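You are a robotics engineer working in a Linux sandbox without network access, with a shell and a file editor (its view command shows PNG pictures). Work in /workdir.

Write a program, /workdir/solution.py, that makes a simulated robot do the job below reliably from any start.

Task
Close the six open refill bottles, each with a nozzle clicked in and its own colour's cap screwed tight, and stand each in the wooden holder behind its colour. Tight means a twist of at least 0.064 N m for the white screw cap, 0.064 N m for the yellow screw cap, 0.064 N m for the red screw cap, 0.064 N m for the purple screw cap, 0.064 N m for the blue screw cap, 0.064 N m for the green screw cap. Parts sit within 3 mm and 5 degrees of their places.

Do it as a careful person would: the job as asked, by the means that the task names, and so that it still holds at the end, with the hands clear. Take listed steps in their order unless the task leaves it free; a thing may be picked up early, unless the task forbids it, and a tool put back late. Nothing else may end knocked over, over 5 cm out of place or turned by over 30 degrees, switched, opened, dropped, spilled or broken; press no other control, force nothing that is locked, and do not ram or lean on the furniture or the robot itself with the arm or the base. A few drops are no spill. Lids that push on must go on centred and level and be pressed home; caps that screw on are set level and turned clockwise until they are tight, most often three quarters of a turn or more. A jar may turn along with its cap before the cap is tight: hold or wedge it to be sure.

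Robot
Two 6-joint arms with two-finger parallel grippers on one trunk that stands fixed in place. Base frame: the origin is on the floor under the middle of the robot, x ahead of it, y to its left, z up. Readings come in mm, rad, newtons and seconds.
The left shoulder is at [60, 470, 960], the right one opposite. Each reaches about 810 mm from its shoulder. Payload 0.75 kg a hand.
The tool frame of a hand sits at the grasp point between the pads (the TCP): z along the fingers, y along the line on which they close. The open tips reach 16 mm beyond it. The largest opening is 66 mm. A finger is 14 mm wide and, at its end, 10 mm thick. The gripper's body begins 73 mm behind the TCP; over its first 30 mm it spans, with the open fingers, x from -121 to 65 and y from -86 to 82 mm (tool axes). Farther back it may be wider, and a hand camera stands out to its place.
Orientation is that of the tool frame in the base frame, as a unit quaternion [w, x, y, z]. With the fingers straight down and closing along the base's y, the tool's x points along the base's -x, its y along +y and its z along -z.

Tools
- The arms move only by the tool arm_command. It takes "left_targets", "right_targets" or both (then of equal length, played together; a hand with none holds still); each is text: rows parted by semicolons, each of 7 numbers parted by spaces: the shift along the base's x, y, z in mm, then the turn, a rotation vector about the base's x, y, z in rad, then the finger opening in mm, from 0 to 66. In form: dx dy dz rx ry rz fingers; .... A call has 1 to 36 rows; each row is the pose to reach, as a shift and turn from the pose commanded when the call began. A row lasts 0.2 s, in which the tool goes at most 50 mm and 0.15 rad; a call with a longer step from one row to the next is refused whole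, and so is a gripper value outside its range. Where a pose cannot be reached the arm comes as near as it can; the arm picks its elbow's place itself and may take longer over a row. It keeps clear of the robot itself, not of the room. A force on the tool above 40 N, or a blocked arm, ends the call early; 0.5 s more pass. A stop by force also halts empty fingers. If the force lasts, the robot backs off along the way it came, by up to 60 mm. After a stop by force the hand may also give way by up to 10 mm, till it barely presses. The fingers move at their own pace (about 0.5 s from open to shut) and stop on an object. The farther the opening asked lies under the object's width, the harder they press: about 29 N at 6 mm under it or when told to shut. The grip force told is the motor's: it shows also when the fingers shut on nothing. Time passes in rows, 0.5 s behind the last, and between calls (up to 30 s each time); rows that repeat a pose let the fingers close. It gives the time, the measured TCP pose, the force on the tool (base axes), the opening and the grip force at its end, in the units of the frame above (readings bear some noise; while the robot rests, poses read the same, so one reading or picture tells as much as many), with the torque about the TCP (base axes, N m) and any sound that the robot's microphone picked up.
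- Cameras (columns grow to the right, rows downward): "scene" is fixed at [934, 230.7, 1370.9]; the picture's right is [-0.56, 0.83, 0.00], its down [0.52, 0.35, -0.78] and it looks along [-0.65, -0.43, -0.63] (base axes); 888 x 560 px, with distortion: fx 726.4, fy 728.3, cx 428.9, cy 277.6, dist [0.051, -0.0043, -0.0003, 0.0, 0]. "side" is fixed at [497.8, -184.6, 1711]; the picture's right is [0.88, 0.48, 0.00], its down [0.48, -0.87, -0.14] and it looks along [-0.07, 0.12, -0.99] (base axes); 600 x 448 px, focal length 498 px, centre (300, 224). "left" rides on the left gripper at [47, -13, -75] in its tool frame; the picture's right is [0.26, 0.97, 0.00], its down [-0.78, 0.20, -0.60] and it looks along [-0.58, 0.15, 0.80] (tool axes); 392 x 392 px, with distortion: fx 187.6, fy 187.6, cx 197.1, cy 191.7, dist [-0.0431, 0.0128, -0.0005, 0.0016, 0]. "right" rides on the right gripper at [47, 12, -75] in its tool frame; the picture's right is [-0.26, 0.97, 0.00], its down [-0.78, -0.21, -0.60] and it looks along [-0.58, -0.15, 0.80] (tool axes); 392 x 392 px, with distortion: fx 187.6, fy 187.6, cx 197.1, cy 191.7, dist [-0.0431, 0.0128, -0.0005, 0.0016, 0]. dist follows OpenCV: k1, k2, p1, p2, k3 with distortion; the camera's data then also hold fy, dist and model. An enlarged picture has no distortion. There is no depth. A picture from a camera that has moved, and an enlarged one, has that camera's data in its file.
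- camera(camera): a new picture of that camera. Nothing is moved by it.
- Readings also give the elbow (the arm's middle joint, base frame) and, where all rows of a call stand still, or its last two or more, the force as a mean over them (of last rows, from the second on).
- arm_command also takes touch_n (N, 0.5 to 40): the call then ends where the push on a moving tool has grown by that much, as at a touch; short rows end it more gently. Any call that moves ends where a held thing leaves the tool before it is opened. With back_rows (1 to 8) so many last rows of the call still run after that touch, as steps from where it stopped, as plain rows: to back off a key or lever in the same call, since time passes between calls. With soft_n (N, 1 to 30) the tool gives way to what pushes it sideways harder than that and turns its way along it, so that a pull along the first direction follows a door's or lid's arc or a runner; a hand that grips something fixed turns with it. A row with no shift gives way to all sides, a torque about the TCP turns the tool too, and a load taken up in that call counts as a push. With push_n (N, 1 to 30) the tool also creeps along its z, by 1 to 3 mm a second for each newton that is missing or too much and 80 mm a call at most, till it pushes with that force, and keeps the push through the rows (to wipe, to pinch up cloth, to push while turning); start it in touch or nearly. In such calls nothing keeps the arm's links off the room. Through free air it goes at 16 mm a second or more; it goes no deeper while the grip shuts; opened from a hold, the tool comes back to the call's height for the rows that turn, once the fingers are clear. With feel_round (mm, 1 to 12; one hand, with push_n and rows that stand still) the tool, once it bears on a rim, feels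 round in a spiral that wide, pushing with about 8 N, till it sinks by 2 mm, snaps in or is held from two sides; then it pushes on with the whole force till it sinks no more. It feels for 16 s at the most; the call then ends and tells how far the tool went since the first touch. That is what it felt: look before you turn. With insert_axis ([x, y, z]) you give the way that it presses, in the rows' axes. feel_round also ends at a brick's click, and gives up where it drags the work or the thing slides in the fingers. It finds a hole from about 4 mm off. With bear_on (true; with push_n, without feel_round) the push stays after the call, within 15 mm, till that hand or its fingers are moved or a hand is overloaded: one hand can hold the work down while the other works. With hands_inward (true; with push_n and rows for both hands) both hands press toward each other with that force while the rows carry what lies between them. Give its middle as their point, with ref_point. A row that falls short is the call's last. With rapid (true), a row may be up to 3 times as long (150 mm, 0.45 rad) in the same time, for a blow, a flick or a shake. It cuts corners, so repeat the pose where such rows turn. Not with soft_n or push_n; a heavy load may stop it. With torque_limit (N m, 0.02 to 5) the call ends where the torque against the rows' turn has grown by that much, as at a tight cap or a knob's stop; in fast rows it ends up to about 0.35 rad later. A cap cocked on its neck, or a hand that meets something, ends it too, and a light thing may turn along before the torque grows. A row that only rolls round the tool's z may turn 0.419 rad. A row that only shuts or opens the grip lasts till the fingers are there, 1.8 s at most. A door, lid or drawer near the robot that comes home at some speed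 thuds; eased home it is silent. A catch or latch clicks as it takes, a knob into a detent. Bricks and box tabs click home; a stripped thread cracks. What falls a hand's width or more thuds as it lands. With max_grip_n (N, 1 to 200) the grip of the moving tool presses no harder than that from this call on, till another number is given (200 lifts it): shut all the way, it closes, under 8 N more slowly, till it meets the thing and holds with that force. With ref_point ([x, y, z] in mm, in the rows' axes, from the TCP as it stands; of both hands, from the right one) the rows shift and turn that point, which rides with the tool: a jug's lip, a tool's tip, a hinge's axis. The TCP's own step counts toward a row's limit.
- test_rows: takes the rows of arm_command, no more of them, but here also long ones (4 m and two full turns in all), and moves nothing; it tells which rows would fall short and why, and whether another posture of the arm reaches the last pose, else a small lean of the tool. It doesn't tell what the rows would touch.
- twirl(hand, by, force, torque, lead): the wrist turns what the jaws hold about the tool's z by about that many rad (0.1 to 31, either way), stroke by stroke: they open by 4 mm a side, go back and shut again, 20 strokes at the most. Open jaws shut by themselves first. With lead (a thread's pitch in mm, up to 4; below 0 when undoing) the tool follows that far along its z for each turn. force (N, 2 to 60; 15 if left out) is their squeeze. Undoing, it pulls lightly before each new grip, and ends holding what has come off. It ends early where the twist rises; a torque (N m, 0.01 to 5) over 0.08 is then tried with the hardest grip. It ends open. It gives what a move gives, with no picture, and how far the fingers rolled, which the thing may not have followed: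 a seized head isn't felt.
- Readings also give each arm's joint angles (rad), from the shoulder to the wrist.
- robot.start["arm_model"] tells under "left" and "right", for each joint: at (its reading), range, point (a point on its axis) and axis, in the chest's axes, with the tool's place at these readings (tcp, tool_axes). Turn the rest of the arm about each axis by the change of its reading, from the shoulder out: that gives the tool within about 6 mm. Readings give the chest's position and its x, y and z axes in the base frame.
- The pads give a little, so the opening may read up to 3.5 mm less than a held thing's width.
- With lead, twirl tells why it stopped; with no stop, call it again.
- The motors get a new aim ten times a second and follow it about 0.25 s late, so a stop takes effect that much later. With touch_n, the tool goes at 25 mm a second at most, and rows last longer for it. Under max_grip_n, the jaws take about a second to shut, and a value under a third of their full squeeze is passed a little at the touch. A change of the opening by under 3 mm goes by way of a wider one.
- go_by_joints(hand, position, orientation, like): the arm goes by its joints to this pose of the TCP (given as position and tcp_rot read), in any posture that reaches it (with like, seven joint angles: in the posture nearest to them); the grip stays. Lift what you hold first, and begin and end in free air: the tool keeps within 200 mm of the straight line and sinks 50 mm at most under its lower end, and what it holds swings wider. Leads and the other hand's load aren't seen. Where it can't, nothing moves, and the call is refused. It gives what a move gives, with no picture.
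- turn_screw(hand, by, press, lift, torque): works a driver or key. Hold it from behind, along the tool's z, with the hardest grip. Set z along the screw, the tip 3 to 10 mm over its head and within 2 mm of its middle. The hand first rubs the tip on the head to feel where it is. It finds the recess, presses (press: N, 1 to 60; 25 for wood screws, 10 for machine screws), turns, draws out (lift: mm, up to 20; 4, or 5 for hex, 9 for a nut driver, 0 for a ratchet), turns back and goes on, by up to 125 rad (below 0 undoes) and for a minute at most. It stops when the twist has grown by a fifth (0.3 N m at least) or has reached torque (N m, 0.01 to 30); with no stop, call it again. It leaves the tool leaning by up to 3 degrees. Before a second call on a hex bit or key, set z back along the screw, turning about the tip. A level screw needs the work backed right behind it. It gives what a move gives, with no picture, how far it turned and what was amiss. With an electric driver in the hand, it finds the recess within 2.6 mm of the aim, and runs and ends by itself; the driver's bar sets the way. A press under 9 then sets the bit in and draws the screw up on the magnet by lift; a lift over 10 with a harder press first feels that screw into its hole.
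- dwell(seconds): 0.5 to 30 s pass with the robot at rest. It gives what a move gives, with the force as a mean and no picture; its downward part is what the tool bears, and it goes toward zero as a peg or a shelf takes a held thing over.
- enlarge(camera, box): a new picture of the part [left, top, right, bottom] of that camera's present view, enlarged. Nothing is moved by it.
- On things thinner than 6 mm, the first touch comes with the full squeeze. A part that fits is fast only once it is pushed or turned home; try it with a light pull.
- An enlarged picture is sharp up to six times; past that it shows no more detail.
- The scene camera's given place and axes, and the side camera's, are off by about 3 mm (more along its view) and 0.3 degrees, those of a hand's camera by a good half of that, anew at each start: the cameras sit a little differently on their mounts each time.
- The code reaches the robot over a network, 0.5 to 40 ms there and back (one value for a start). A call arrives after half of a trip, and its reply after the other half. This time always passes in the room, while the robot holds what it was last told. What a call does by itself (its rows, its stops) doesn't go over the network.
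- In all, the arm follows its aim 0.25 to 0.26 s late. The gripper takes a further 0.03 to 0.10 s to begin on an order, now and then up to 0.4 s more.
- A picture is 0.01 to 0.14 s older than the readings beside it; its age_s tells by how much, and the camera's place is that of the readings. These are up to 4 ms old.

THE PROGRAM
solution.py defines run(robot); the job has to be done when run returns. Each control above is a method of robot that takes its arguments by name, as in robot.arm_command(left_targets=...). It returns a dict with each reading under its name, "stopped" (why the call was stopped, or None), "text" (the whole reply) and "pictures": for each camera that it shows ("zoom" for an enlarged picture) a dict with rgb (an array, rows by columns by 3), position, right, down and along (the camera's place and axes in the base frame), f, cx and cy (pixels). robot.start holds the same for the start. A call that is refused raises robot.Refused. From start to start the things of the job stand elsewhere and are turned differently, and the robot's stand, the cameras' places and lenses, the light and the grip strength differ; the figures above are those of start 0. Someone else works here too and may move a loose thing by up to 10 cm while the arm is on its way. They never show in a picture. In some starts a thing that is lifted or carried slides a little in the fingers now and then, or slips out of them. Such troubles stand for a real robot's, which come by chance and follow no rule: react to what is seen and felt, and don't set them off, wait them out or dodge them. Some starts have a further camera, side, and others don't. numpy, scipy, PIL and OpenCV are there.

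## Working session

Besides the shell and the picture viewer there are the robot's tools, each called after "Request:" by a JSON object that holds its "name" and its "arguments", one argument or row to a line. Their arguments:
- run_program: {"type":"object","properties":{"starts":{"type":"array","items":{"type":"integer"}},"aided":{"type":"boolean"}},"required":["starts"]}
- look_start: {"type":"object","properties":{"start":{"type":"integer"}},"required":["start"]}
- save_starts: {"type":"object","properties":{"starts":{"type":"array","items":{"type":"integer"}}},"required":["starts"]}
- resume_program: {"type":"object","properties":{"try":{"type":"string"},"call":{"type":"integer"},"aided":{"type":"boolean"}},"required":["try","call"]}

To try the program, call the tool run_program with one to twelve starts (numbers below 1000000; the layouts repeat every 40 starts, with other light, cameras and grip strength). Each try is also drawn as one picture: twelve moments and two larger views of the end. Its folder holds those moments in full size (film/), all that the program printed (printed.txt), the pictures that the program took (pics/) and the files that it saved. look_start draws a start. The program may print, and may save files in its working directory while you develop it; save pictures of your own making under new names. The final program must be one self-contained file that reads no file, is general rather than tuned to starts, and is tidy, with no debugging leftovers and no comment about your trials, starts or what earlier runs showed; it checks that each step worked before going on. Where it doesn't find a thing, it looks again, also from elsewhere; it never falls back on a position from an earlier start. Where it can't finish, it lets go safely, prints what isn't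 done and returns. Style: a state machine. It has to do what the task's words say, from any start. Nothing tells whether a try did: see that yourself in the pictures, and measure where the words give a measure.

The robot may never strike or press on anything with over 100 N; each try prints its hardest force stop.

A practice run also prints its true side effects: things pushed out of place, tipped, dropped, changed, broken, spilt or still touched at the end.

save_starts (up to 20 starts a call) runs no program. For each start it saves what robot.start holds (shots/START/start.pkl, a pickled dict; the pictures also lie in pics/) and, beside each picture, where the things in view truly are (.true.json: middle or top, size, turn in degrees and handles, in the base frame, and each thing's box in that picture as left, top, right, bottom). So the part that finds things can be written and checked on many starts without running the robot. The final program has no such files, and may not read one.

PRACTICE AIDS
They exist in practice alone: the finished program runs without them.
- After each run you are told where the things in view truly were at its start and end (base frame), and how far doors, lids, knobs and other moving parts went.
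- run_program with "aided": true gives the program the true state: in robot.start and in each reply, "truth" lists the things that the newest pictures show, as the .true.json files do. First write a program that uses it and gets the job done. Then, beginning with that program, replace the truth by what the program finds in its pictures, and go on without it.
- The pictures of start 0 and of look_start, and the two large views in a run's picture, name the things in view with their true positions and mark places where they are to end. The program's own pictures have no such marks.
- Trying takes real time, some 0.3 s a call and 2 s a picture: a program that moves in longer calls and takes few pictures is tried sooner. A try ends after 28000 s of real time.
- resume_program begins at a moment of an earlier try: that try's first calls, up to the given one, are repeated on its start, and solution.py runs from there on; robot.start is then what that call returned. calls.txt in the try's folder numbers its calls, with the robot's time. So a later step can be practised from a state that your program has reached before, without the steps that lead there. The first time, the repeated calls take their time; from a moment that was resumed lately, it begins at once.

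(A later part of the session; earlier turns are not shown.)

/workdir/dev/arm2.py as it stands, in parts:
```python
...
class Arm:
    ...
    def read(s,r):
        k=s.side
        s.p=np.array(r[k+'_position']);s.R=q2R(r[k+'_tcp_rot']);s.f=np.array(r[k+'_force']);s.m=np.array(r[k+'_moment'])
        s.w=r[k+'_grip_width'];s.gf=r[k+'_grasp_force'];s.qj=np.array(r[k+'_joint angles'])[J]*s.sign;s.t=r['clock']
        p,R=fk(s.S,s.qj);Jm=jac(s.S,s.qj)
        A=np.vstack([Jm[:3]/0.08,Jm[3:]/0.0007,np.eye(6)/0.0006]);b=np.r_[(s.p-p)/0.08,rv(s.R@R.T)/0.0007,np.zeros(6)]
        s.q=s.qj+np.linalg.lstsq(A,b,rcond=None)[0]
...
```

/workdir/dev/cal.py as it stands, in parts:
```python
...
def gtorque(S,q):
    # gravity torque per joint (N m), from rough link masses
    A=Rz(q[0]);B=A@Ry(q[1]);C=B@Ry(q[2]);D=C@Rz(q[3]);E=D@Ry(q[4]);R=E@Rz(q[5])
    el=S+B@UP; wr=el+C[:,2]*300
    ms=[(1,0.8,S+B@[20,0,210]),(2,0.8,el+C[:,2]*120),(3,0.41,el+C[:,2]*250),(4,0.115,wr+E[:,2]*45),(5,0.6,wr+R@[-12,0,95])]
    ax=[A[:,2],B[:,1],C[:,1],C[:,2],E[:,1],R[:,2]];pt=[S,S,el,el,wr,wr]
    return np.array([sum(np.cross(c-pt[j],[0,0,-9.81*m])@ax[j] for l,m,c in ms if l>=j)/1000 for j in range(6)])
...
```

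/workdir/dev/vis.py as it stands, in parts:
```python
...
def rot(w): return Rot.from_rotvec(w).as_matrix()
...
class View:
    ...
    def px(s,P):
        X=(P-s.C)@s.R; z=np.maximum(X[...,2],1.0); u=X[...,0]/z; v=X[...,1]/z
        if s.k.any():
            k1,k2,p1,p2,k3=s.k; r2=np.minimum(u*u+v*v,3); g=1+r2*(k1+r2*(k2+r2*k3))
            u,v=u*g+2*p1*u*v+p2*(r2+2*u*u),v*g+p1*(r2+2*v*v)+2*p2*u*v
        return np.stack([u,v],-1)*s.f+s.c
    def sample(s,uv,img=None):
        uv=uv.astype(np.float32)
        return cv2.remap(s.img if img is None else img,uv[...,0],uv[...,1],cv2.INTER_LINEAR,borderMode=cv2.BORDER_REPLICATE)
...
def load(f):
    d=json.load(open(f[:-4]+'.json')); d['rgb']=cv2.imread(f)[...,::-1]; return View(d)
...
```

```bash
cd /workdir/dev; df -h /workdir | tail -1; du -sh ../runs; cat > meas.py <<'E'
from vis import *
import pickle
np.set_printoptions(precision=1,suppress=True,linewidth=160)
def onz(v,uv,z):
    uv=np.array(uv,float)-0.5; d=np.c_[(uv-v.c)/v.f,np.ones(len(uv))]
    if v.k.any(): d[:,:2]=cv2.undistortPoints(uv[:,None],np.array([[v.f[0],0,v.c[0]],[0,v.f[1],v.c[1]],[0,0,1]]),v.k)[:,0]
    d=d@v.R.T; return v.C+d*((z-v.C[2])/d[:,2])[:,None]
v=load('../runs/003_start0/pics/003_zoom.png'); v.C-=[-1.3,3.5,-1.2]
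Rh=rot([0,0,np.radians(-2)])
print('holder',(onz(v,[(297,64),(99,236),(329,93),(289,129),(443,161),(404,197),(503,196),(464,234),(623,268),(586,305),(686,305),(647,344),(813,380),(776,420)],774)-[582,-60,0])@Rh)
# rectified top view of the holder
xs,ys=np.meshgrid(np.arange(-35,35,0.125),np.arange(-145,-5,0.125),indexing='ij')
im=v.sample(v.px(np.stack([xs,ys,0*xs],-1)@Rh.T+[582,-60,774]))[...,::-1].astype(np.uint8).copy()
for y in (-110,-66,-22):
    for r in (15.5,17): 
        for t in np.arange(0,6.28,0.2): cv2.circle(im,(int((y+145+r*np.cos(t))*8),int((6+35+r*np.sin(t))*8)),1,(255,0,0),-1)
cv2.imwrite('../view/a.jpg',im)
v=load('../runs/003_start0/pics/001_zoom.png'); v.C-=[-1.3,3.5,-1.2]
print('tray',onz(v,[(131,270),(458,461),(663,288)],763),onz(v,[(471,502),(671,330)],750))
v=load('../shots/0/pics/000_scene.png'); print('plate',onz(v,[(265,111),(887,321),(440,40)],912),onz(v,[(270,147)],870))
print('table corner',onz(v,[(287,257),(887,523),(55,420)],750))
# lag law
from arm2 import *
exec(open('cal.py').read().split('def model')[0].split('import sys')[1])
np.set_printoptions(precision=1)
for run in ('008_start0','008_start2','008_start27'):
  C=pickle.load(open(f'../runs/{run}/log.pkl','rb'))
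  for side in ('right','left'):
    N=[kw for n,kw,r in C if n=='note' and kw['side']==side]; S=np.zeros(3)
    q=np.array([n['q'] for n in N]);lag=np.array([n['qc']-n['q'] for n in N])[1:];d=np.diff(q,axis=0);t=np.array([gtorque(S,x) for x in q[1:]]);o=[]
    for j in range(6):
        ok=(abs(d[:,j])>0.02)&(abs(lag).max(1)<0.06);s=np.sign(d[ok,j]);A=np.c_[s,t[ok,j],s*abs(t[ok,j])][:,:3 if j in(1,2) else 2 if j in (3,4) else 1]
        x=np.linalg.lstsq(A,lag[ok,j]*1000,rcond=None)[0];o.append(f'{x}±{np.std(A@x-lag[ok,j]*1000):.1f}')
    print(run,side,ok.sum(),*o)
print(t.mean(0),t.std(0))
E
python3 meas.py
```

```text
/dev/vda        252G  1.9G   80G   3% /
219M	../runs
holder [[ -26.8 -137.9  774. ]
 [  27.2 -137.8  774. ]
 [ -24.8 -127.5  774. ]
 [ -13.4 -127.4  774. ]
 [ -24.7  -97.8  774. ]
 [ -13.6  -97.7  774. ]
 [ -24.8  -82.6  774. ]
 [ -13.4  -82.4  774. ]
 [ -24.6  -52.8  774. ]
 [ -13.8  -52.7  774. ]
 [ -24.6  -37.6  774. ]
 [ -13.4  -37.7  774. ]
 [ -24.6   -7.9  774. ]
 [ -13.6   -7.8  774. ]]
tray [[ 599.3 -354.7  763. ]
 [ 599.3 -259.8  763. ]
 [ 541.8 -259.3  763. ]] [[ 598.5 -260.1  750. ]
 [ 541.4 -259.8  750. ]]
plate [[ 285.3 -476.7  912. ]
 [ 282.1  300.8  912. ]
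 [ -67.5 -416.8  912. ]] [[ 303.2 -458.5  870. ]]
table corner [[ 369.8 -386.2  750. ]
 [ 361.9  367.8  750. ]
 [ 724.6 -395.6  750. ]]
008_start0 right 28 [1.]±2.8 [ 7.6 -2.3  0.9]±2.6 [ 1.5 -2.2  2.1]±3.6 [  4.3 -17. ]±4.9 [ 4.4 -4.7]±3.9 [4.4]±6.6
008_start0 left 28 [0.8]±3.1 [ 1.9 -2.1  1.7]±3.0 [-2.5 -2.4  3.8]±5.9 [  2.8 -36.7]±9.5 [ 4.2 -6.5]±5.4 [2.8]±9.7
008_start2 right 29 [2.6]±3.6 [ 4.5 -2.5  1.2]±3.1 [10.9 -1.8 -0.8]±4.5 [  4.4 -11.7]±8.5 [  4.  -10.5]±3.9 [6.6]±7.7
008_start2 left 27 [1.8]±3.2 [ 6.4 -2.2  1.1]±3.4 [ 5.8 -2.1  1.4]±6.1 [  5.2 -25.6]±7.3 [ 5.9 -5.3]±4.8 [6.7]±7.5
008_start27 right 30 [1.6]±3.0 [ 3.3 -2.3  1.5]±2.9 [-9.4 -2.3  5.1]±4.1 [  2.4 -18.1]±8.5 [ 4.3 -2.6]±4.0 [2.1]±8.6
008_start27 left 27 [1.1]±3.3 [ 6.2 -2.4  1.1]±3.6 [-3.2 -1.8  3.5]±5.8 [  4.9 -32.7]±7.8 [ 4.9 -9.5]±4.0 [3.8]±7.8
[ 0.   6.4  3.8 -0.   0.1 -0. ] [0.  2.8 0.5 0.1 0.3 0. ]
```

View /workdir/view/a.jpg

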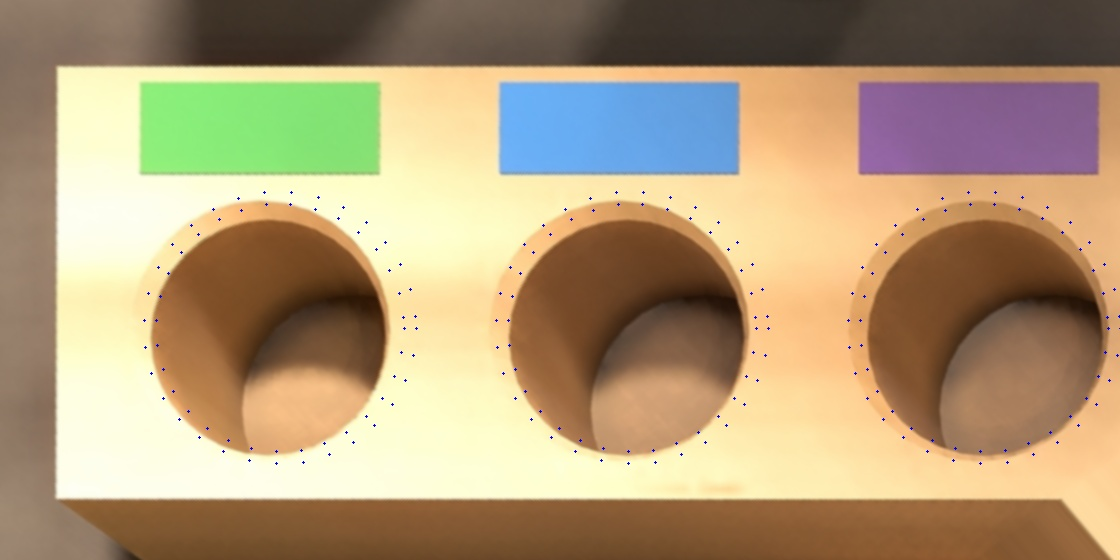

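```bash
cd /workdir; ls; ls dev runs; wc -l dev/*.py; cat dev/base.py dev/arm2.py
```

```text
dev
pics
runs
shots
solution.py
start0
view
dev:
__pycache__
arm2.py
base.py
cal.py
cal2.py
cal3.py
fing.py
id1.py
id2.py
kin.py
meas.py
pnp.py
prof.py
sheet.py
vis.py

runs:
003_start0
004_start0
005_start0
006_start0
007_start0
008_start0
008_start2
008_start27
   57 dev/arm2.py
   63 dev/base.py
   37 dev/cal.py
    9 dev/cal2.py
   40 dev/cal3.py
   31 dev/fing.py
   15 dev/id1.py
    8 dev/id2.py
   26 dev/kin.py
   35 dev/meas.py
   61 dev/pnp.py
   17 dev/prof.py
   17 dev/sheet.py
   94 dev/vis.py
  510 total
import numpy as np, time
from scipy.spatial.transform import Rotation as Rot
np.set_printoptions(precision=2,suppress=True,linewidth=200)
def q2R(q): return Rot.from_quat([q[1],q[2],q[3],q[0]]).as_matrix()
DOWN=np.diag([-1.,1,-1])
def Rz(a): c,s=np.cos(a),np.sin(a); return np.array([[c,-s,0],[s,c,0],[0,0,1.]])
def Ry(a): c,s=np.cos(a),np.sin(a); return np.array([[c,0,s],[0,1.,0],[-s,0,c]])
def Rx(a): return Rot.from_rotvec([a,0,0]).as_matrix()
import cv2
def rv(R):
    v=np.array([R[2,1]-R[1,2],R[0,2]-R[2,0],R[1,0]-R[0,1]])/2; s=np.linalg.norm(v)
    return v*(np.arctan2(s,(np.trace(R)-1)/2)/s) if s>1e-12 else v
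class Arm:
    def __init__(s,robot,side):
        s.robot=robot;s.side=side;r=robot.start
        s.read(r); s.cp=s.p.copy(); s.cR=s.R.copy(); s.g=66
    def read(s,r):
        k=s.side
        s.p=np.array(r[k+'_position']);s.R=q2R(r[k+'_tcp_rot']);s.f=np.array(r[k+'_force']);s.m=np.array(r[k+'_moment'])
        s.w=r[k+'_grip_width'];s.gf=r[k+'_grasp_force'];s.q=np.array(r[k+'_joint angles']);s.t=r['clock']
    def go(s,p=None,R=None,g=None,step=40,rstep=0.13,hold=0,**kw):
        p=s.cp if p is None else np.array(p,float); R=s.cR if R is None else R
        if g is not None: s.g=g
        d=p-s.cp; w=rv(R@s.cR.T)
        n=max(1,int(np.ceil(max(np.linalg.norm(d)/step,np.linalg.norm(w)/rstep))))
        rows=[np.r_[d*i/n,w*i/n,s.g] for i in range(1,n+1)]; rows+=[rows[-1]]*hold
        t=time.time()
        r=s.robot.arm_command(**{s.side+'_targets':'; '.join(' '.join(f'{v:.4f}' for v in x) for x in rows)},**kw)
        s.cp=p;s.cR=R;s.read(r)
        print(s.side,'t',s.t,'cmd',p,'err',s.p-p,'rerr',np.degrees(rv(s.R@R.T)),'f',s.f,'m',s.m,'w',s.w,s.gf,'stop',r['stopped'],'real %.1f'%(time.time()-t),list(r.get('pictures',{})))
        return r

import pickle
class Log:
    """Wraps the robot; keeps every call and reply."""
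    def __init__(s,robot): s._r=robot; s.start=robot.start; s.Refused=robot.Refused; s.calls=[('start',{},s._strip(robot.start))]
    def _strip(s,r):
        d={k:v for k,v in r.items() if k!='pictures'}
        d['pictures']={c:dict(p) for c,p in r.get('pictures',{}).items()}
        return d
    def __getattr__(s,n):
        f=getattr(s._r,n)
        def g(**kw):
            r=f(**kw); s.calls.append((n,kw,s._strip(r))); return r
        return g
    def note(s,**kw): s.calls.append(('note',kw,{}))
    def save(s): pickle.dump(s.calls,open('log.pkl','wb'))
def project(pic,P):
    P=np.atleast_2d(P)-pic['position']
    x=P@pic['right'];y=P@pic['down'];z=P@pic['along']
    u,v=x/z,y/z
    if 'dist' in pic:
        k1,k2,p1,p2,k3=pic['dist'];r2=u*u+v*v;f=1+k1*r2+k2*r2**2+k3*r2**3
        u,v=u*f+2*p1*u*v+p2*(r2+2*u*u),v*f+p1*(r2+2*v*v)+2*p2*u*v
    return np.c_[pic['cx']+pic['f']*u,pic['cy']+pic.get('fy',pic['f'])*v]
def zoom(robot,cam,pic,P,rad):
    c=project(pic,P)[0]; d=(np.array(P)-pic['position'])@pic['along']; h=pic['f']*rad/d
    H,W=pic['rgb'].shape[:2]
    b=[max(0,c[0]-h),max(0,c[1]-h),min(W,c[0]+h),min(H,c[1]+h)]
    return robot.enlarge(camera=cam,box=[int(round(v)) for v in b])['pictures']['zoom']
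def look(az,tilt,flip=0):
    """tool leaning by tilt from straight down toward azimuth az"""
    return Rz(az)@Ry(-tilt)@DOWN@Rz(flip)
from base import *
J=[0,1,3,4,5,6]
LO=np.array([-3.054,-1.815,0.035,-3.054,-1.833,-3.054]);HI=np.array([3.054,1.222,3.107,3.054,2.199,3.054])
UP=np.array([59.55,0,300.]);FORE=300.;HAND=199.7
def fk(S,q):
    A=Rz(q[0]);B=A@Ry(q[1]);C=B@Ry(q[2]);R=C@Rz(q[3])@Ry(q[4])@Rz(q[5])
    return S+B@UP+C[:,2]*FORE+R[:,2]*HAND,R
def ik(S,p,R):
    w=p-R[:,2]*HAND-S; az=np.arctan2(w[1],w[0]); d=np.linalg.norm(w); L=np.linalg.norm(UP); k=np.arctan2(UP[0],UP[2])
    c=(d*d-L*L-FORE**2)/(2*L*FORE)
    if abs(c)>1: return None
    e=np.arccos(c); q1=np.arctan2(np.hypot(w[0],w[1]),w[2])-np.arctan2(FORE*np.sin(e),L+FORE*c)-k; q2=e+k
    M=(Rz(az)@Ry(q1+q2)).T@R
    return np.array([az,q1,q2,np.arctan2(M[1,2],M[0,2]),np.arccos(np.clip(M[2,2],-1,1)),np.arctan2(M[2,1],-M[2,0])])
def jac(S,q):
    p,R=fk(S,q); Jm=np.zeros((6,6))
    for i in range(6):
        d=np.zeros(6);d[i]=1e-6;p2,R2=fk(S,q+d);Jm[:3,i]=(p2-p)*1e6;Jm[3:,i]=rv(R2@R.T)*1e6
    return Jm
def R2q(R):
    x=Rot.from_matrix(R).as_quat(); return [float(x[3]),float(x[0]),float(x[1]),float(x[2])]
class Arm:
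    def __init__(s,robot,side,verbose=True):
        s.robot=robot;s.side=side;r=robot.start;s.verbose=verbose
        s.S=np.array([60,470 if side=='left' else -470,960.]); s.sign=np.array([-1,1,1,-1,1,-1] if side=='left' else [1]*6)
        s.read(r); s.qc=s.q.copy(); s.g=66
    def read(s,r):
        k=s.side
        s.p=np.array(r[k+'_position']);s.R=q2R(r[k+'_tcp_rot']);s.f=np.array(r[k+'_force']);s.m=np.array(r[k+'_moment'])
        s.w=r[k+'_grip_width'];s.gf=r[k+'_grasp_force'];s.qj=np.array(r[k+'_joint angles'])[J]*s.sign;s.t=r['clock']
        p,R=fk(s.S,s.qj);Jm=jac(s.S,s.qj)
        A=np.vstack([Jm[:3]/0.08,Jm[3:]/0.0007,np.eye(6)/0.0006]);b=np.r_[(s.p-p)/0.08,rv(s.R@R.T)/0.0007,np.zeros(6)]
        s.q=s.qj+np.linalg.lstsq(A,b,rcond=None)[0]
    def anchor(s,p,R):
        r=s.robot.go_by_joints(hand=s.side,position=[float(v) for v in p],orientation=R2q(R)); s.read(r); s.qc=ik(s.S,np.array(p,float),R)
        print('anchor',(s.qc-s.q)*1000,s.t,r['stopped']); return r
    def rows(s,qs,g=None,**kw):
        if g is not None: s.g=g
        p0,R0=fk(s.S,s.qc);rows=[]
        for q in qs:
            p,R=fk(s.S,q);rows.append(np.r_[p-p0,rv(R@R0.T),s.g])
        t=time.time()
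        r=s.robot.arm_command(**{s.side+'_targets':'; '.join(' '.join(f'{v:.5f}' for v in x) for x in rows)},**kw)
        s.qc=np.array(qs[-1]);s.read(r)
        s.robot.note(side=s.side,qc=s.qc,q=s.q)
        if s.verbose: print(s.side,'t',s.t,'p',s.p,'lag',((s.qc-s.q)*1000).round(1),'f',s.f,'m',s.m,'w',s.w,s.gf,r['stopped'],[l for l in r['text'].split('\n') if not l.startswith(('left_','right_','clock','chest')) and 'allow' not in l])
        return r
    def goq(s,q,g=None,step=40,rstep=0.12,hold=0,**kw):
        n=1
        while True:
            qs=[s.qc+(q-s.qc)*i/n for i in range(n+1)];F=[fk(s.S,x) for x in qs]
            if all(np.linalg.norm(a[0]-b[0])<step and np.linalg.norm(rv(a[1]@b[1].T))<rstep for a,b in zip(F,F[1:])): break
            n+=1
        qs=qs[1:]+[q]*hold
        while qs: r=s.rows(qs[:36],g,**kw); qs=qs[36:]
        return r
    def go(s,p,R,**kw): return s.goq(ik(s.S,np.array(p,float),R),**kw)
```

```bash
cd /workdir; cat dev/vis.py dev/pnp.py dev/fing.py
```

```text
import numpy as np, cv2, json
from scipy.spatial.transform import Rotation as Rot
def unit(v): return v/np.linalg.norm(v,axis=-1,keepdims=True)
def rot(w): return Rot.from_rotvec(w).as_matrix()
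def frame(a):
    x=unit(np.cross([0.3,0.9,0.1] if abs(a[2])>0.7 else [0,0,1.],a)); return np.c_[x,np.cross(a,x),a]
class View:
    def __init__(s,pic):
        s.C=np.array(pic['position'],float)
        s.R=Rot.from_matrix(np.c_[pic['right'],pic['down'],pic['along']]).as_matrix()
        s.f=np.array([pic['f'],pic.get('fy',pic['f'])]); s.c=np.array([pic['cx'],pic['cy']],float)-0.5
        s.k=np.array(pic.get('dist',[0]*5),float); s.rgb=np.ascontiguousarray(pic['rgb']); s.H,s.W=s.rgb.shape[:2]
        s.img=cv2.GaussianBlur(s.rgb.astype(np.float32),(0,0),0.7)
    def px(s,P):
        X=(P-s.C)@s.R; z=np.maximum(X[...,2],1.0); u=X[...,0]/z; v=X[...,1]/z
        if s.k.any():
            k1,k2,p1,p2,k3=s.k; r2=np.minimum(u*u+v*v,3); g=1+r2*(k1+r2*(k2+r2*k3))
            u,v=u*g+2*p1*u*v+p2*(r2+2*u*u),v*g+p1*(r2+2*v*v)+2*p2*u*v
        return np.stack([u,v],-1)*s.f+s.c
    def sample(s,uv,img=None):
        uv=uv.astype(np.float32)
        return cv2.remap(s.img if img is None else img,uv[...,0],uv[...,1],cv2.INTER_LINEAR,borderMode=cv2.BORDER_REPLICATE)
    def inside(s,uv,m=2): return (uv[...,0]>m)&(uv[...,1]>m)&(uv[...,0]<s.W-1-m)&(uv[...,1]<s.H-1-m)
def load(f):
    d=json.load(open(f[:-4]+'.json')); d['rgb']=cv2.imread(f)[...,::-1]; return View(d)
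def hidden(prof,X,C,eps=0.25):
    """X, C in the solid's frame: which sight lines pass through the solid?"""
    zs=np.maximum.accumulate(prof[:,1])+np.arange(len(prof))*1e-6; zm=(zs[0]+zs[-1])/2
    D=unit(C-X); reach=np.hypot(prof[:,0].max(),zs[-1]-zm); t0=((np.array([0,0,zm])-X)*D).sum(1)
    lo=np.maximum(t0-reach,0.8); hi=np.maximum(t0+reach,0.8)
    t=lo[:,None]+(hi-lo)[:,None]*np.linspace(0,1,40)
    Y=X[:,None]+D[:,None]*t[...,None]
    return ((np.hypot(Y[...,0],Y[...,1])<np.interp(Y[...,2],zs,prof[:,0],0,0)-eps)&(Y[...,2]>zs[0]+eps)&(Y[...,2]<zs[-1]-eps)).any(1)
def outline(prof,C,step=1.2,rings=()):
    """points, tangents, outward normals (solid's frame) and profile index of the outline seen from C."""
    rho=np.hypot(C[0],C[1]); phi=np.arctan2(C[1],C[0]); h=C[2]
    d=np.diff(prof,axis=0); L=np.linalg.norm(d,axis=1); n=np.c_[d[:,1],-d[:,0]]/L[:,None]
    X=[];T=[];N=[];I=[]
    def add(r,z,th,t,nn,idx):
        c,s=np.cos(th),np.sin(th); o=np.ones_like(th)
        X.append(np.c_[r*c,r*s,z*o]); I.append(idx*o)
        T.append(np.c_[-s,c,0*o] if t is None else np.c_[t[0]*c,t[0]*s,t[1]*o]); N.append(np.c_[nn[0]*c,nn[0]*s,nn[1]*o])
    for i in range(len(d)):
        if n[i,0]>1e-3:
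            cs=(prof[i,0]-n[i,1]*(h-prof[i,1])/n[i,0])/rho
            if abs(cs)<1:
                m=max(1,int(round(L[i]/step))); u=(np.arange(m)+0.5)/m
                for sg in (-1,1): add(prof[i,0]+u*d[i,0],prof[i,1]+u*d[i,1],np.full(m,phi+sg*np.arccos(cs)),d[i]/L[i],n[i],i+u)
        if i and d[i-1,0]*d[i,1]-d[i-1,1]*d[i,0]>0:
            r,z=prof[i]; m=max(8,int(2*np.pi*r/step)); th=(np.arange(m)+0.5)*2*np.pi/m
            a,b=[k[0]*(rho*np.cos(th)-r)+k[1]*(h-z)>0 for k in (n[i-1],n[i])]
            if (a!=b).any(): add(r,z,phi+th[a!=b],None,unit(n[i-1]+n[i]),i)
    for r,z,side in rings:
        m=int(2*np.pi*r/step); th=(np.arange(m)+0.5)*2*np.pi/m
        if h>z: add(r,z,phi+th,None,(side,0),-1)
    X,T,N,I=map(np.concatenate,(X,T,N,I)); ok=~hidden(prof,X,C)
    return X[ok],T[ok],N[ok],I[ok]
def contour(v,prof,p,a,step=1.2,rings=()):
    F=frame(a); X,T,N,I=outline(prof,(v.C-p)@F,step,rings); X=X@F.T+p; T=T@F.T; N=N@F.T
    uv=v.px(X); t=unit(v.px(X+0.1*T)-uv); n=np.c_[t[:,1],-t[:,0]]
    n*=np.sign(((v.px(X+0.1*N)-uv)*n).sum(1))[:,None]
    ok=v.inside(uv); return X[ok],uv[ok],n[ok],I[ok]
def edges(v,uv,n,reach):
    t=np.arange(-reach-1,reach+1.01,0.5); S=v.sample(uv[:,None]+n[:,None]*t[None,:,None])
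    G=np.linalg.norm(S[:,4:]-S[:,:-4],axis=2); t=t[2:-2]
    sc=np.sqrt(G)*np.exp(-0.5*(t/reach)**2); pk=np.zeros_like(G,bool); pk[:,1:-1]=(G[:,1:-1]>=G[:,2:])&(G[:,1:-1]>G[:,:-2])
    k=np.clip(np.argmax(sc*pk,1),1,len(t)-2); i=np.arange(len(uv)); a,b,c=G[i,k-1],G[i,k],G[i,k+1]
    return t[k]+0.25*(a-c)/np.minimum(a-2*b+c,-1e-6),b*pk[i,k]
def pxjac(v,X,n):
    uv=v.px(X); return np.stack([((v.px(X+0.05*e)-uv)*n).sum(1)/0.05 for e in np.eye(3)],1)
def coarse(v,uv,n,R):
    g=cv2.GaussianBlur(v.img,(0,0),1.2); gx=cv2.Sobel(g,-1,1,0)/8; gy=cv2.Sobel(g,-1,0,1)/8
    gx=np.pad(gx,((R,R),(R,R),(0,0)));gy=np.pad(gy,((R,R),(R,R),(0,0))); S=0
    for (x,y),(a,b) in zip(np.round(uv).astype(int),n):
        S=S+np.minimum(np.linalg.norm(gx[y:y+2*R+1,x:x+2*R+1]*a+gy[y:y+2*R+1,x:x+2*R+1]*b,axis=2),12)
    y,x=np.unravel_index(np.argmax(S),S.shape); return np.array([x-R,y-R]),S.max()/len(uv)
def draw(v,pts,s=2):
    im=cv2.resize(v.rgb[...,::-1],None,fx=s,fy=s,interpolation=cv2.INTER_CUBIC)
    for uv in pts:
        for u in uv: cv2.circle(im,tuple(np.round(((u+0.5)*s-0.5)*8).astype(int)),8,(255,0,255),-1,cv2.LINE_AA,3)
    return im
BOTTLE=np.array([[0,0],[12,0],[13.5,0.7],[14,2],[14,52],[13,55],[7.3,58],[7.3,61],[7.9,61.5],[7.9,67],[7.3,67.5],[7.3,70],[0,70]],float)
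CAP=np.array([[0,0],[12,0],[12.5,1],[12.5,5],[12,5.5],[11.3,22],[10,24.5],[5.5,30],[5,36],[3.5,39],[0,40]],float)
NOZZLE=np.array([[0,8],[7.5,8],[7.5,9.6],[6,9.7],[5.8,18],[2.3,22],[1.2,31],[0,31]],float)
BLADE=np.array([[8.5,-0.3,14.3],[-1.7,-0.3,14.8],[8.5,1.5,14.3],[-1.7,1.5,14.8],[19,5.5,-39],[19,24,-39],[-21,5.5,-39],[-21,24,-39]])
ROOT=np.array([[19,5.5,-38],[19,25,-38],[-21,5.5,-38],[-21,25,-38],[26,6.5,-48],[26,28,-48],[-28,6.5,-54],[-28,28,-54],[26,7,-58],[26,28,-58],[-19,8,-73],[-19,28,-73],[19,8,-68],[19,28,-68]])
def finger_mask(v,p,R,w,grow=3):
    m=np.zeros((v.H,v.W),np.uint8)
    for s in (-1,1):
        for B in (BLADE,ROOT):
            P=(B*[1,s,1]+[0,s*w/2,0])@R.T+p
            P=np.concatenate([P+(np.roll(P,k,0)-P)*t for k in (1,2,4) for t in (0,0.5)])
            cv2.fillConvexPoly(m,cv2.convexHull(np.round(np.clip(v.px(P),-5000,5000)).astype(np.int32)),1)
    return cv2.dilate(m,np.ones((2*grow+1,)*2,np.uint8))
from fing import *
import sys,copy
Z=np.array([0,0,1.])
CAP[:]=np.array([[0,0],[12.3,0],[13.3,1.2],[13.2,5],[12.7,5.5],[12.2,22],[11,24.5],[6.7,30],[6,36],[4.2,39],[0,40.3]],float)
BOTTLE[4:6,1]-=1
MOUNT={}
for s,sg in (('right',1),('left',-1)):
    MOUNT[s]=(np.array([47,12.5*sg,-75.4]),Rot.from_matrix(np.array([[-0.2563*sg,0.9666,0],[-0.776,-0.2058*sg,-0.596],[-0.5762,-0.1523*sg,0.803]]).T).as_matrix())
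def tool_of(v,s):
    R=v.R@MOUNT[s][1].T; return v.C-R@MOUNT[s][0],R
def things(truth):
    out=[]
    for t in truth:
        if 'holder' in t['name'] or t['tilt']>2: continue
        k=BOTTLE if 'bottle' in t['name'] else CAP if 'cap' in t['name'] else NOZZLE
        out.append((k,np.array([*t['centre'][:2],755 if k is NOZZLE else 750.])))
    return out
def allcont(v,T,mask):
    out=[]
    for j,(k,p) in enumerate(T):
        d=(p+[0,0,20]-v.C)@v.R[:,2]
        if d<40 or not v.inside(v.px(p+[0,0,20]),-30) or np.linalg.norm(p-v.C)>2*d: continue
        X,uv,n,I=contour(v,k,p,Z,max(1.0,2.0*d/v.f[0]))
        ok=mask[np.round(uv[:,1]).astype(int),np.round(uv[:,0]).astype(int)]==0
        for k2,p2 in T:
            if p2 is not p and np.linalg.norm(p2-v.C)<np.linalg.norm(p-v.C)+10 and np.linalg.norm(np.cross(p2-p,unit(p-v.C)))<80 and ok.any(): ok&=~hidden(k2,X-p2,v.C-p2)
        if ok.sum()>5: out.append((X[ok],uv[ok],n[ok],I[ok],np.full(ok.sum(),j)))
    return [np.concatenate(x) for x in zip(*out)] if out else None
def solve(v,T,mask,R=26):
    best=None;R0=v.R.copy()
    for roll in (-0.06,-0.03,0,0.03,0.06) if R>12 else (0,):
        v.R=R0@rot([0,0,roll]); c=allcont(v,T,mask)
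        if c is None: v.R=R0; return None
        s,sc=coarse(v,c[1],c[2],R)
        if best is None or sc>best[0]: best=(sc,s,v.R,c)
    sc,s,v.R,c=best; X,uv=c[:2]
    def upd(x): v.C=v.C+x[:3]; v.R=rot(x[3:])@v.R
    Jx=[pxjac(v,X,np.tile(e,(len(X),1))) for e in np.eye(2)]
    Jm=np.vstack([-np.c_[j,np.cross(X-v.C,j)] for j in Jx]); r=np.r_[np.full(len(X),s[0]),np.full(len(X),s[1])]
    upd(np.linalg.solve(Jm.T@Jm/len(X)+np.diag([.05]*3+[400]*3),Jm.T@r/len(X)))
    for reach in (8,7,6,5,4,4,3,3,2,2,2):
        c=allcont(v,T,mask)
        if c is None: return None
        X,uv,n,I,j=c; r,g=edges(v,uv,n,reach); Jp=pxjac(v,X,n); Jm=-np.c_[Jp,np.cross(X-v.C,Jp)]
        w=np.minimum(g/40,1)/(1+(r/(reach*0.3))**2); H=Jm.T@(Jm*w[:,None])
        upd(np.linalg.solve(H+np.diag([.05]*3+[400]*3),Jm.T@(w*r)))
    return len(set(j)),np.mean((abs(r)<0.8)&(g>15)),np.linalg.inv(H+np.eye(6)*1e-6),uv
if __name__=='__main__':
  for run in ('008_start0','008_start2','008_start27'):
    C=pickle.load(open(f'../runs/{run}/log.pkl','rb')); T=things(C[0][2]['truth']); res=[];ims=[]
    for s,pic,r in shots(run):
        if 'dist' not in pic: continue
        v=View(pic); p,R=tool_of(v,s); m=finger_mask(v,p,R,r[s+'_grip_width'])
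        o=solve(v,T,m)
        if o is None: continue
        p2,R2=tool_of(v,s); w=np.degrees(Rot.from_matrix(R2@R.T).as_rotvec())
        res.append(dict(side=s,p=p,R=R,p2=p2,R2=R2,n=o[0],q=o[1],cov=o[2],C=v.C,Rc=v.R,pic=pic,w=r[s+'_grip_width']))
        if run=='008_start0' and len(res)%2: print(s,p.round(),R[:,2],'dp',p2-p,'dw',w,o[0],round(o[1],2),np.sqrt(np.diag(o[2]))[:3])
        if len(ims)<8: im=draw(v,[o[3]],1); im[(m>0)&(cv2.erode(m,np.ones((3,3)))==0)]=(0,255,0); ims.append(im)
    pickle.dump(res,open(f'../view/{run}.pnp','wb'))
    if run=='008_start0': cv2.imwrite('../view/a.jpg',np.vstack([np.hstack(ims[:4]),np.hstack(ims[4:8])]))
from vis import *
import pickle
from base import q2R
from scipy.optimize import least_squares
np.set_printoptions(precision=2,suppress=True,linewidth=160)
def shots(run):
    C=pickle.load(open(f'../runs/{run}/log.pkl','rb')); out=[];last={}
    for n,kw,r in C:
        if 'clock' in r: last=r
        if n in('camera','enlarge'):
            s=kw['camera']; out.append((s,list(r['pictures'].values())[0],last))
    return out
def toolview(s,pic,r):
    v=View(pic);R=q2R(r[s+'_tcp_rot']);p=np.array(r[s+'_position']); v.C=(v.C-p)@R; v.R=R.T@v.R; v.w=r[s+'_grip_width']; return v
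if __name__=='__main__':
    for run in ('008_start0','008_start2','008_start27'):
        S=shots(run)
        for side in ('right','left'):
            V=[toolview(*x) for x in S if x[0]==side]
            print(run,side,np.mean([v.C for v in V],0),np.std([v.C for v in V],0),np.mean([v.R for v in V],0).T.round(4).tolist(),[v.w for v in V[:6]],V[0].f,V[0].c)
    S=shots('008_start0');V=[toolview(*x) for x in S[:6]]
    def tri(obs):
        f=lambda X:np.concatenate([V[k].px(X*[1,s,1]+[0,s*V[k].w/2,0])-np.array(u)+0.5 for k,s,u in obs])
        r=least_squares(f,[0,0,0.]);return r.x,abs(r.fun).max()
    print('tip front',tri([(0,-1,(136,166.5)),(0,1,(260,135.5)),(2,-1,(181.5,155)),(2,1,(208,147.5))]))
    print('tip back',tri([(0,-1,(143,180)),(0,1,(261,152)),(2,-1,(186,170))]))
    print('window apex',tri([(0,-1,(128,196)),(0,1,(276,163)),(2,-1,(178,185))]))
    print('window back root',tri([(0,-1,(96,341)),(0,1,(364,318)),(2,-1,(168,336))]))
    print('root back bulge',tri([(0,-1,(111,344)),(0,1,(355,326)),(2,-1,(177,341))]))
    print('front knee',tri([(0,-1,(57,230)),(0,1,(346,170)),(2,-1,(132,213)),(2,1,(232,191))]))
    print('hole',tri([(0,-1,(73,363)),(2,-1,(156,360))]),tri([(0,-1,(42,352)),(2,-1,(135,347))]),tri([(0,-1,(1,337)),(2,-1,(106,329))]))
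```

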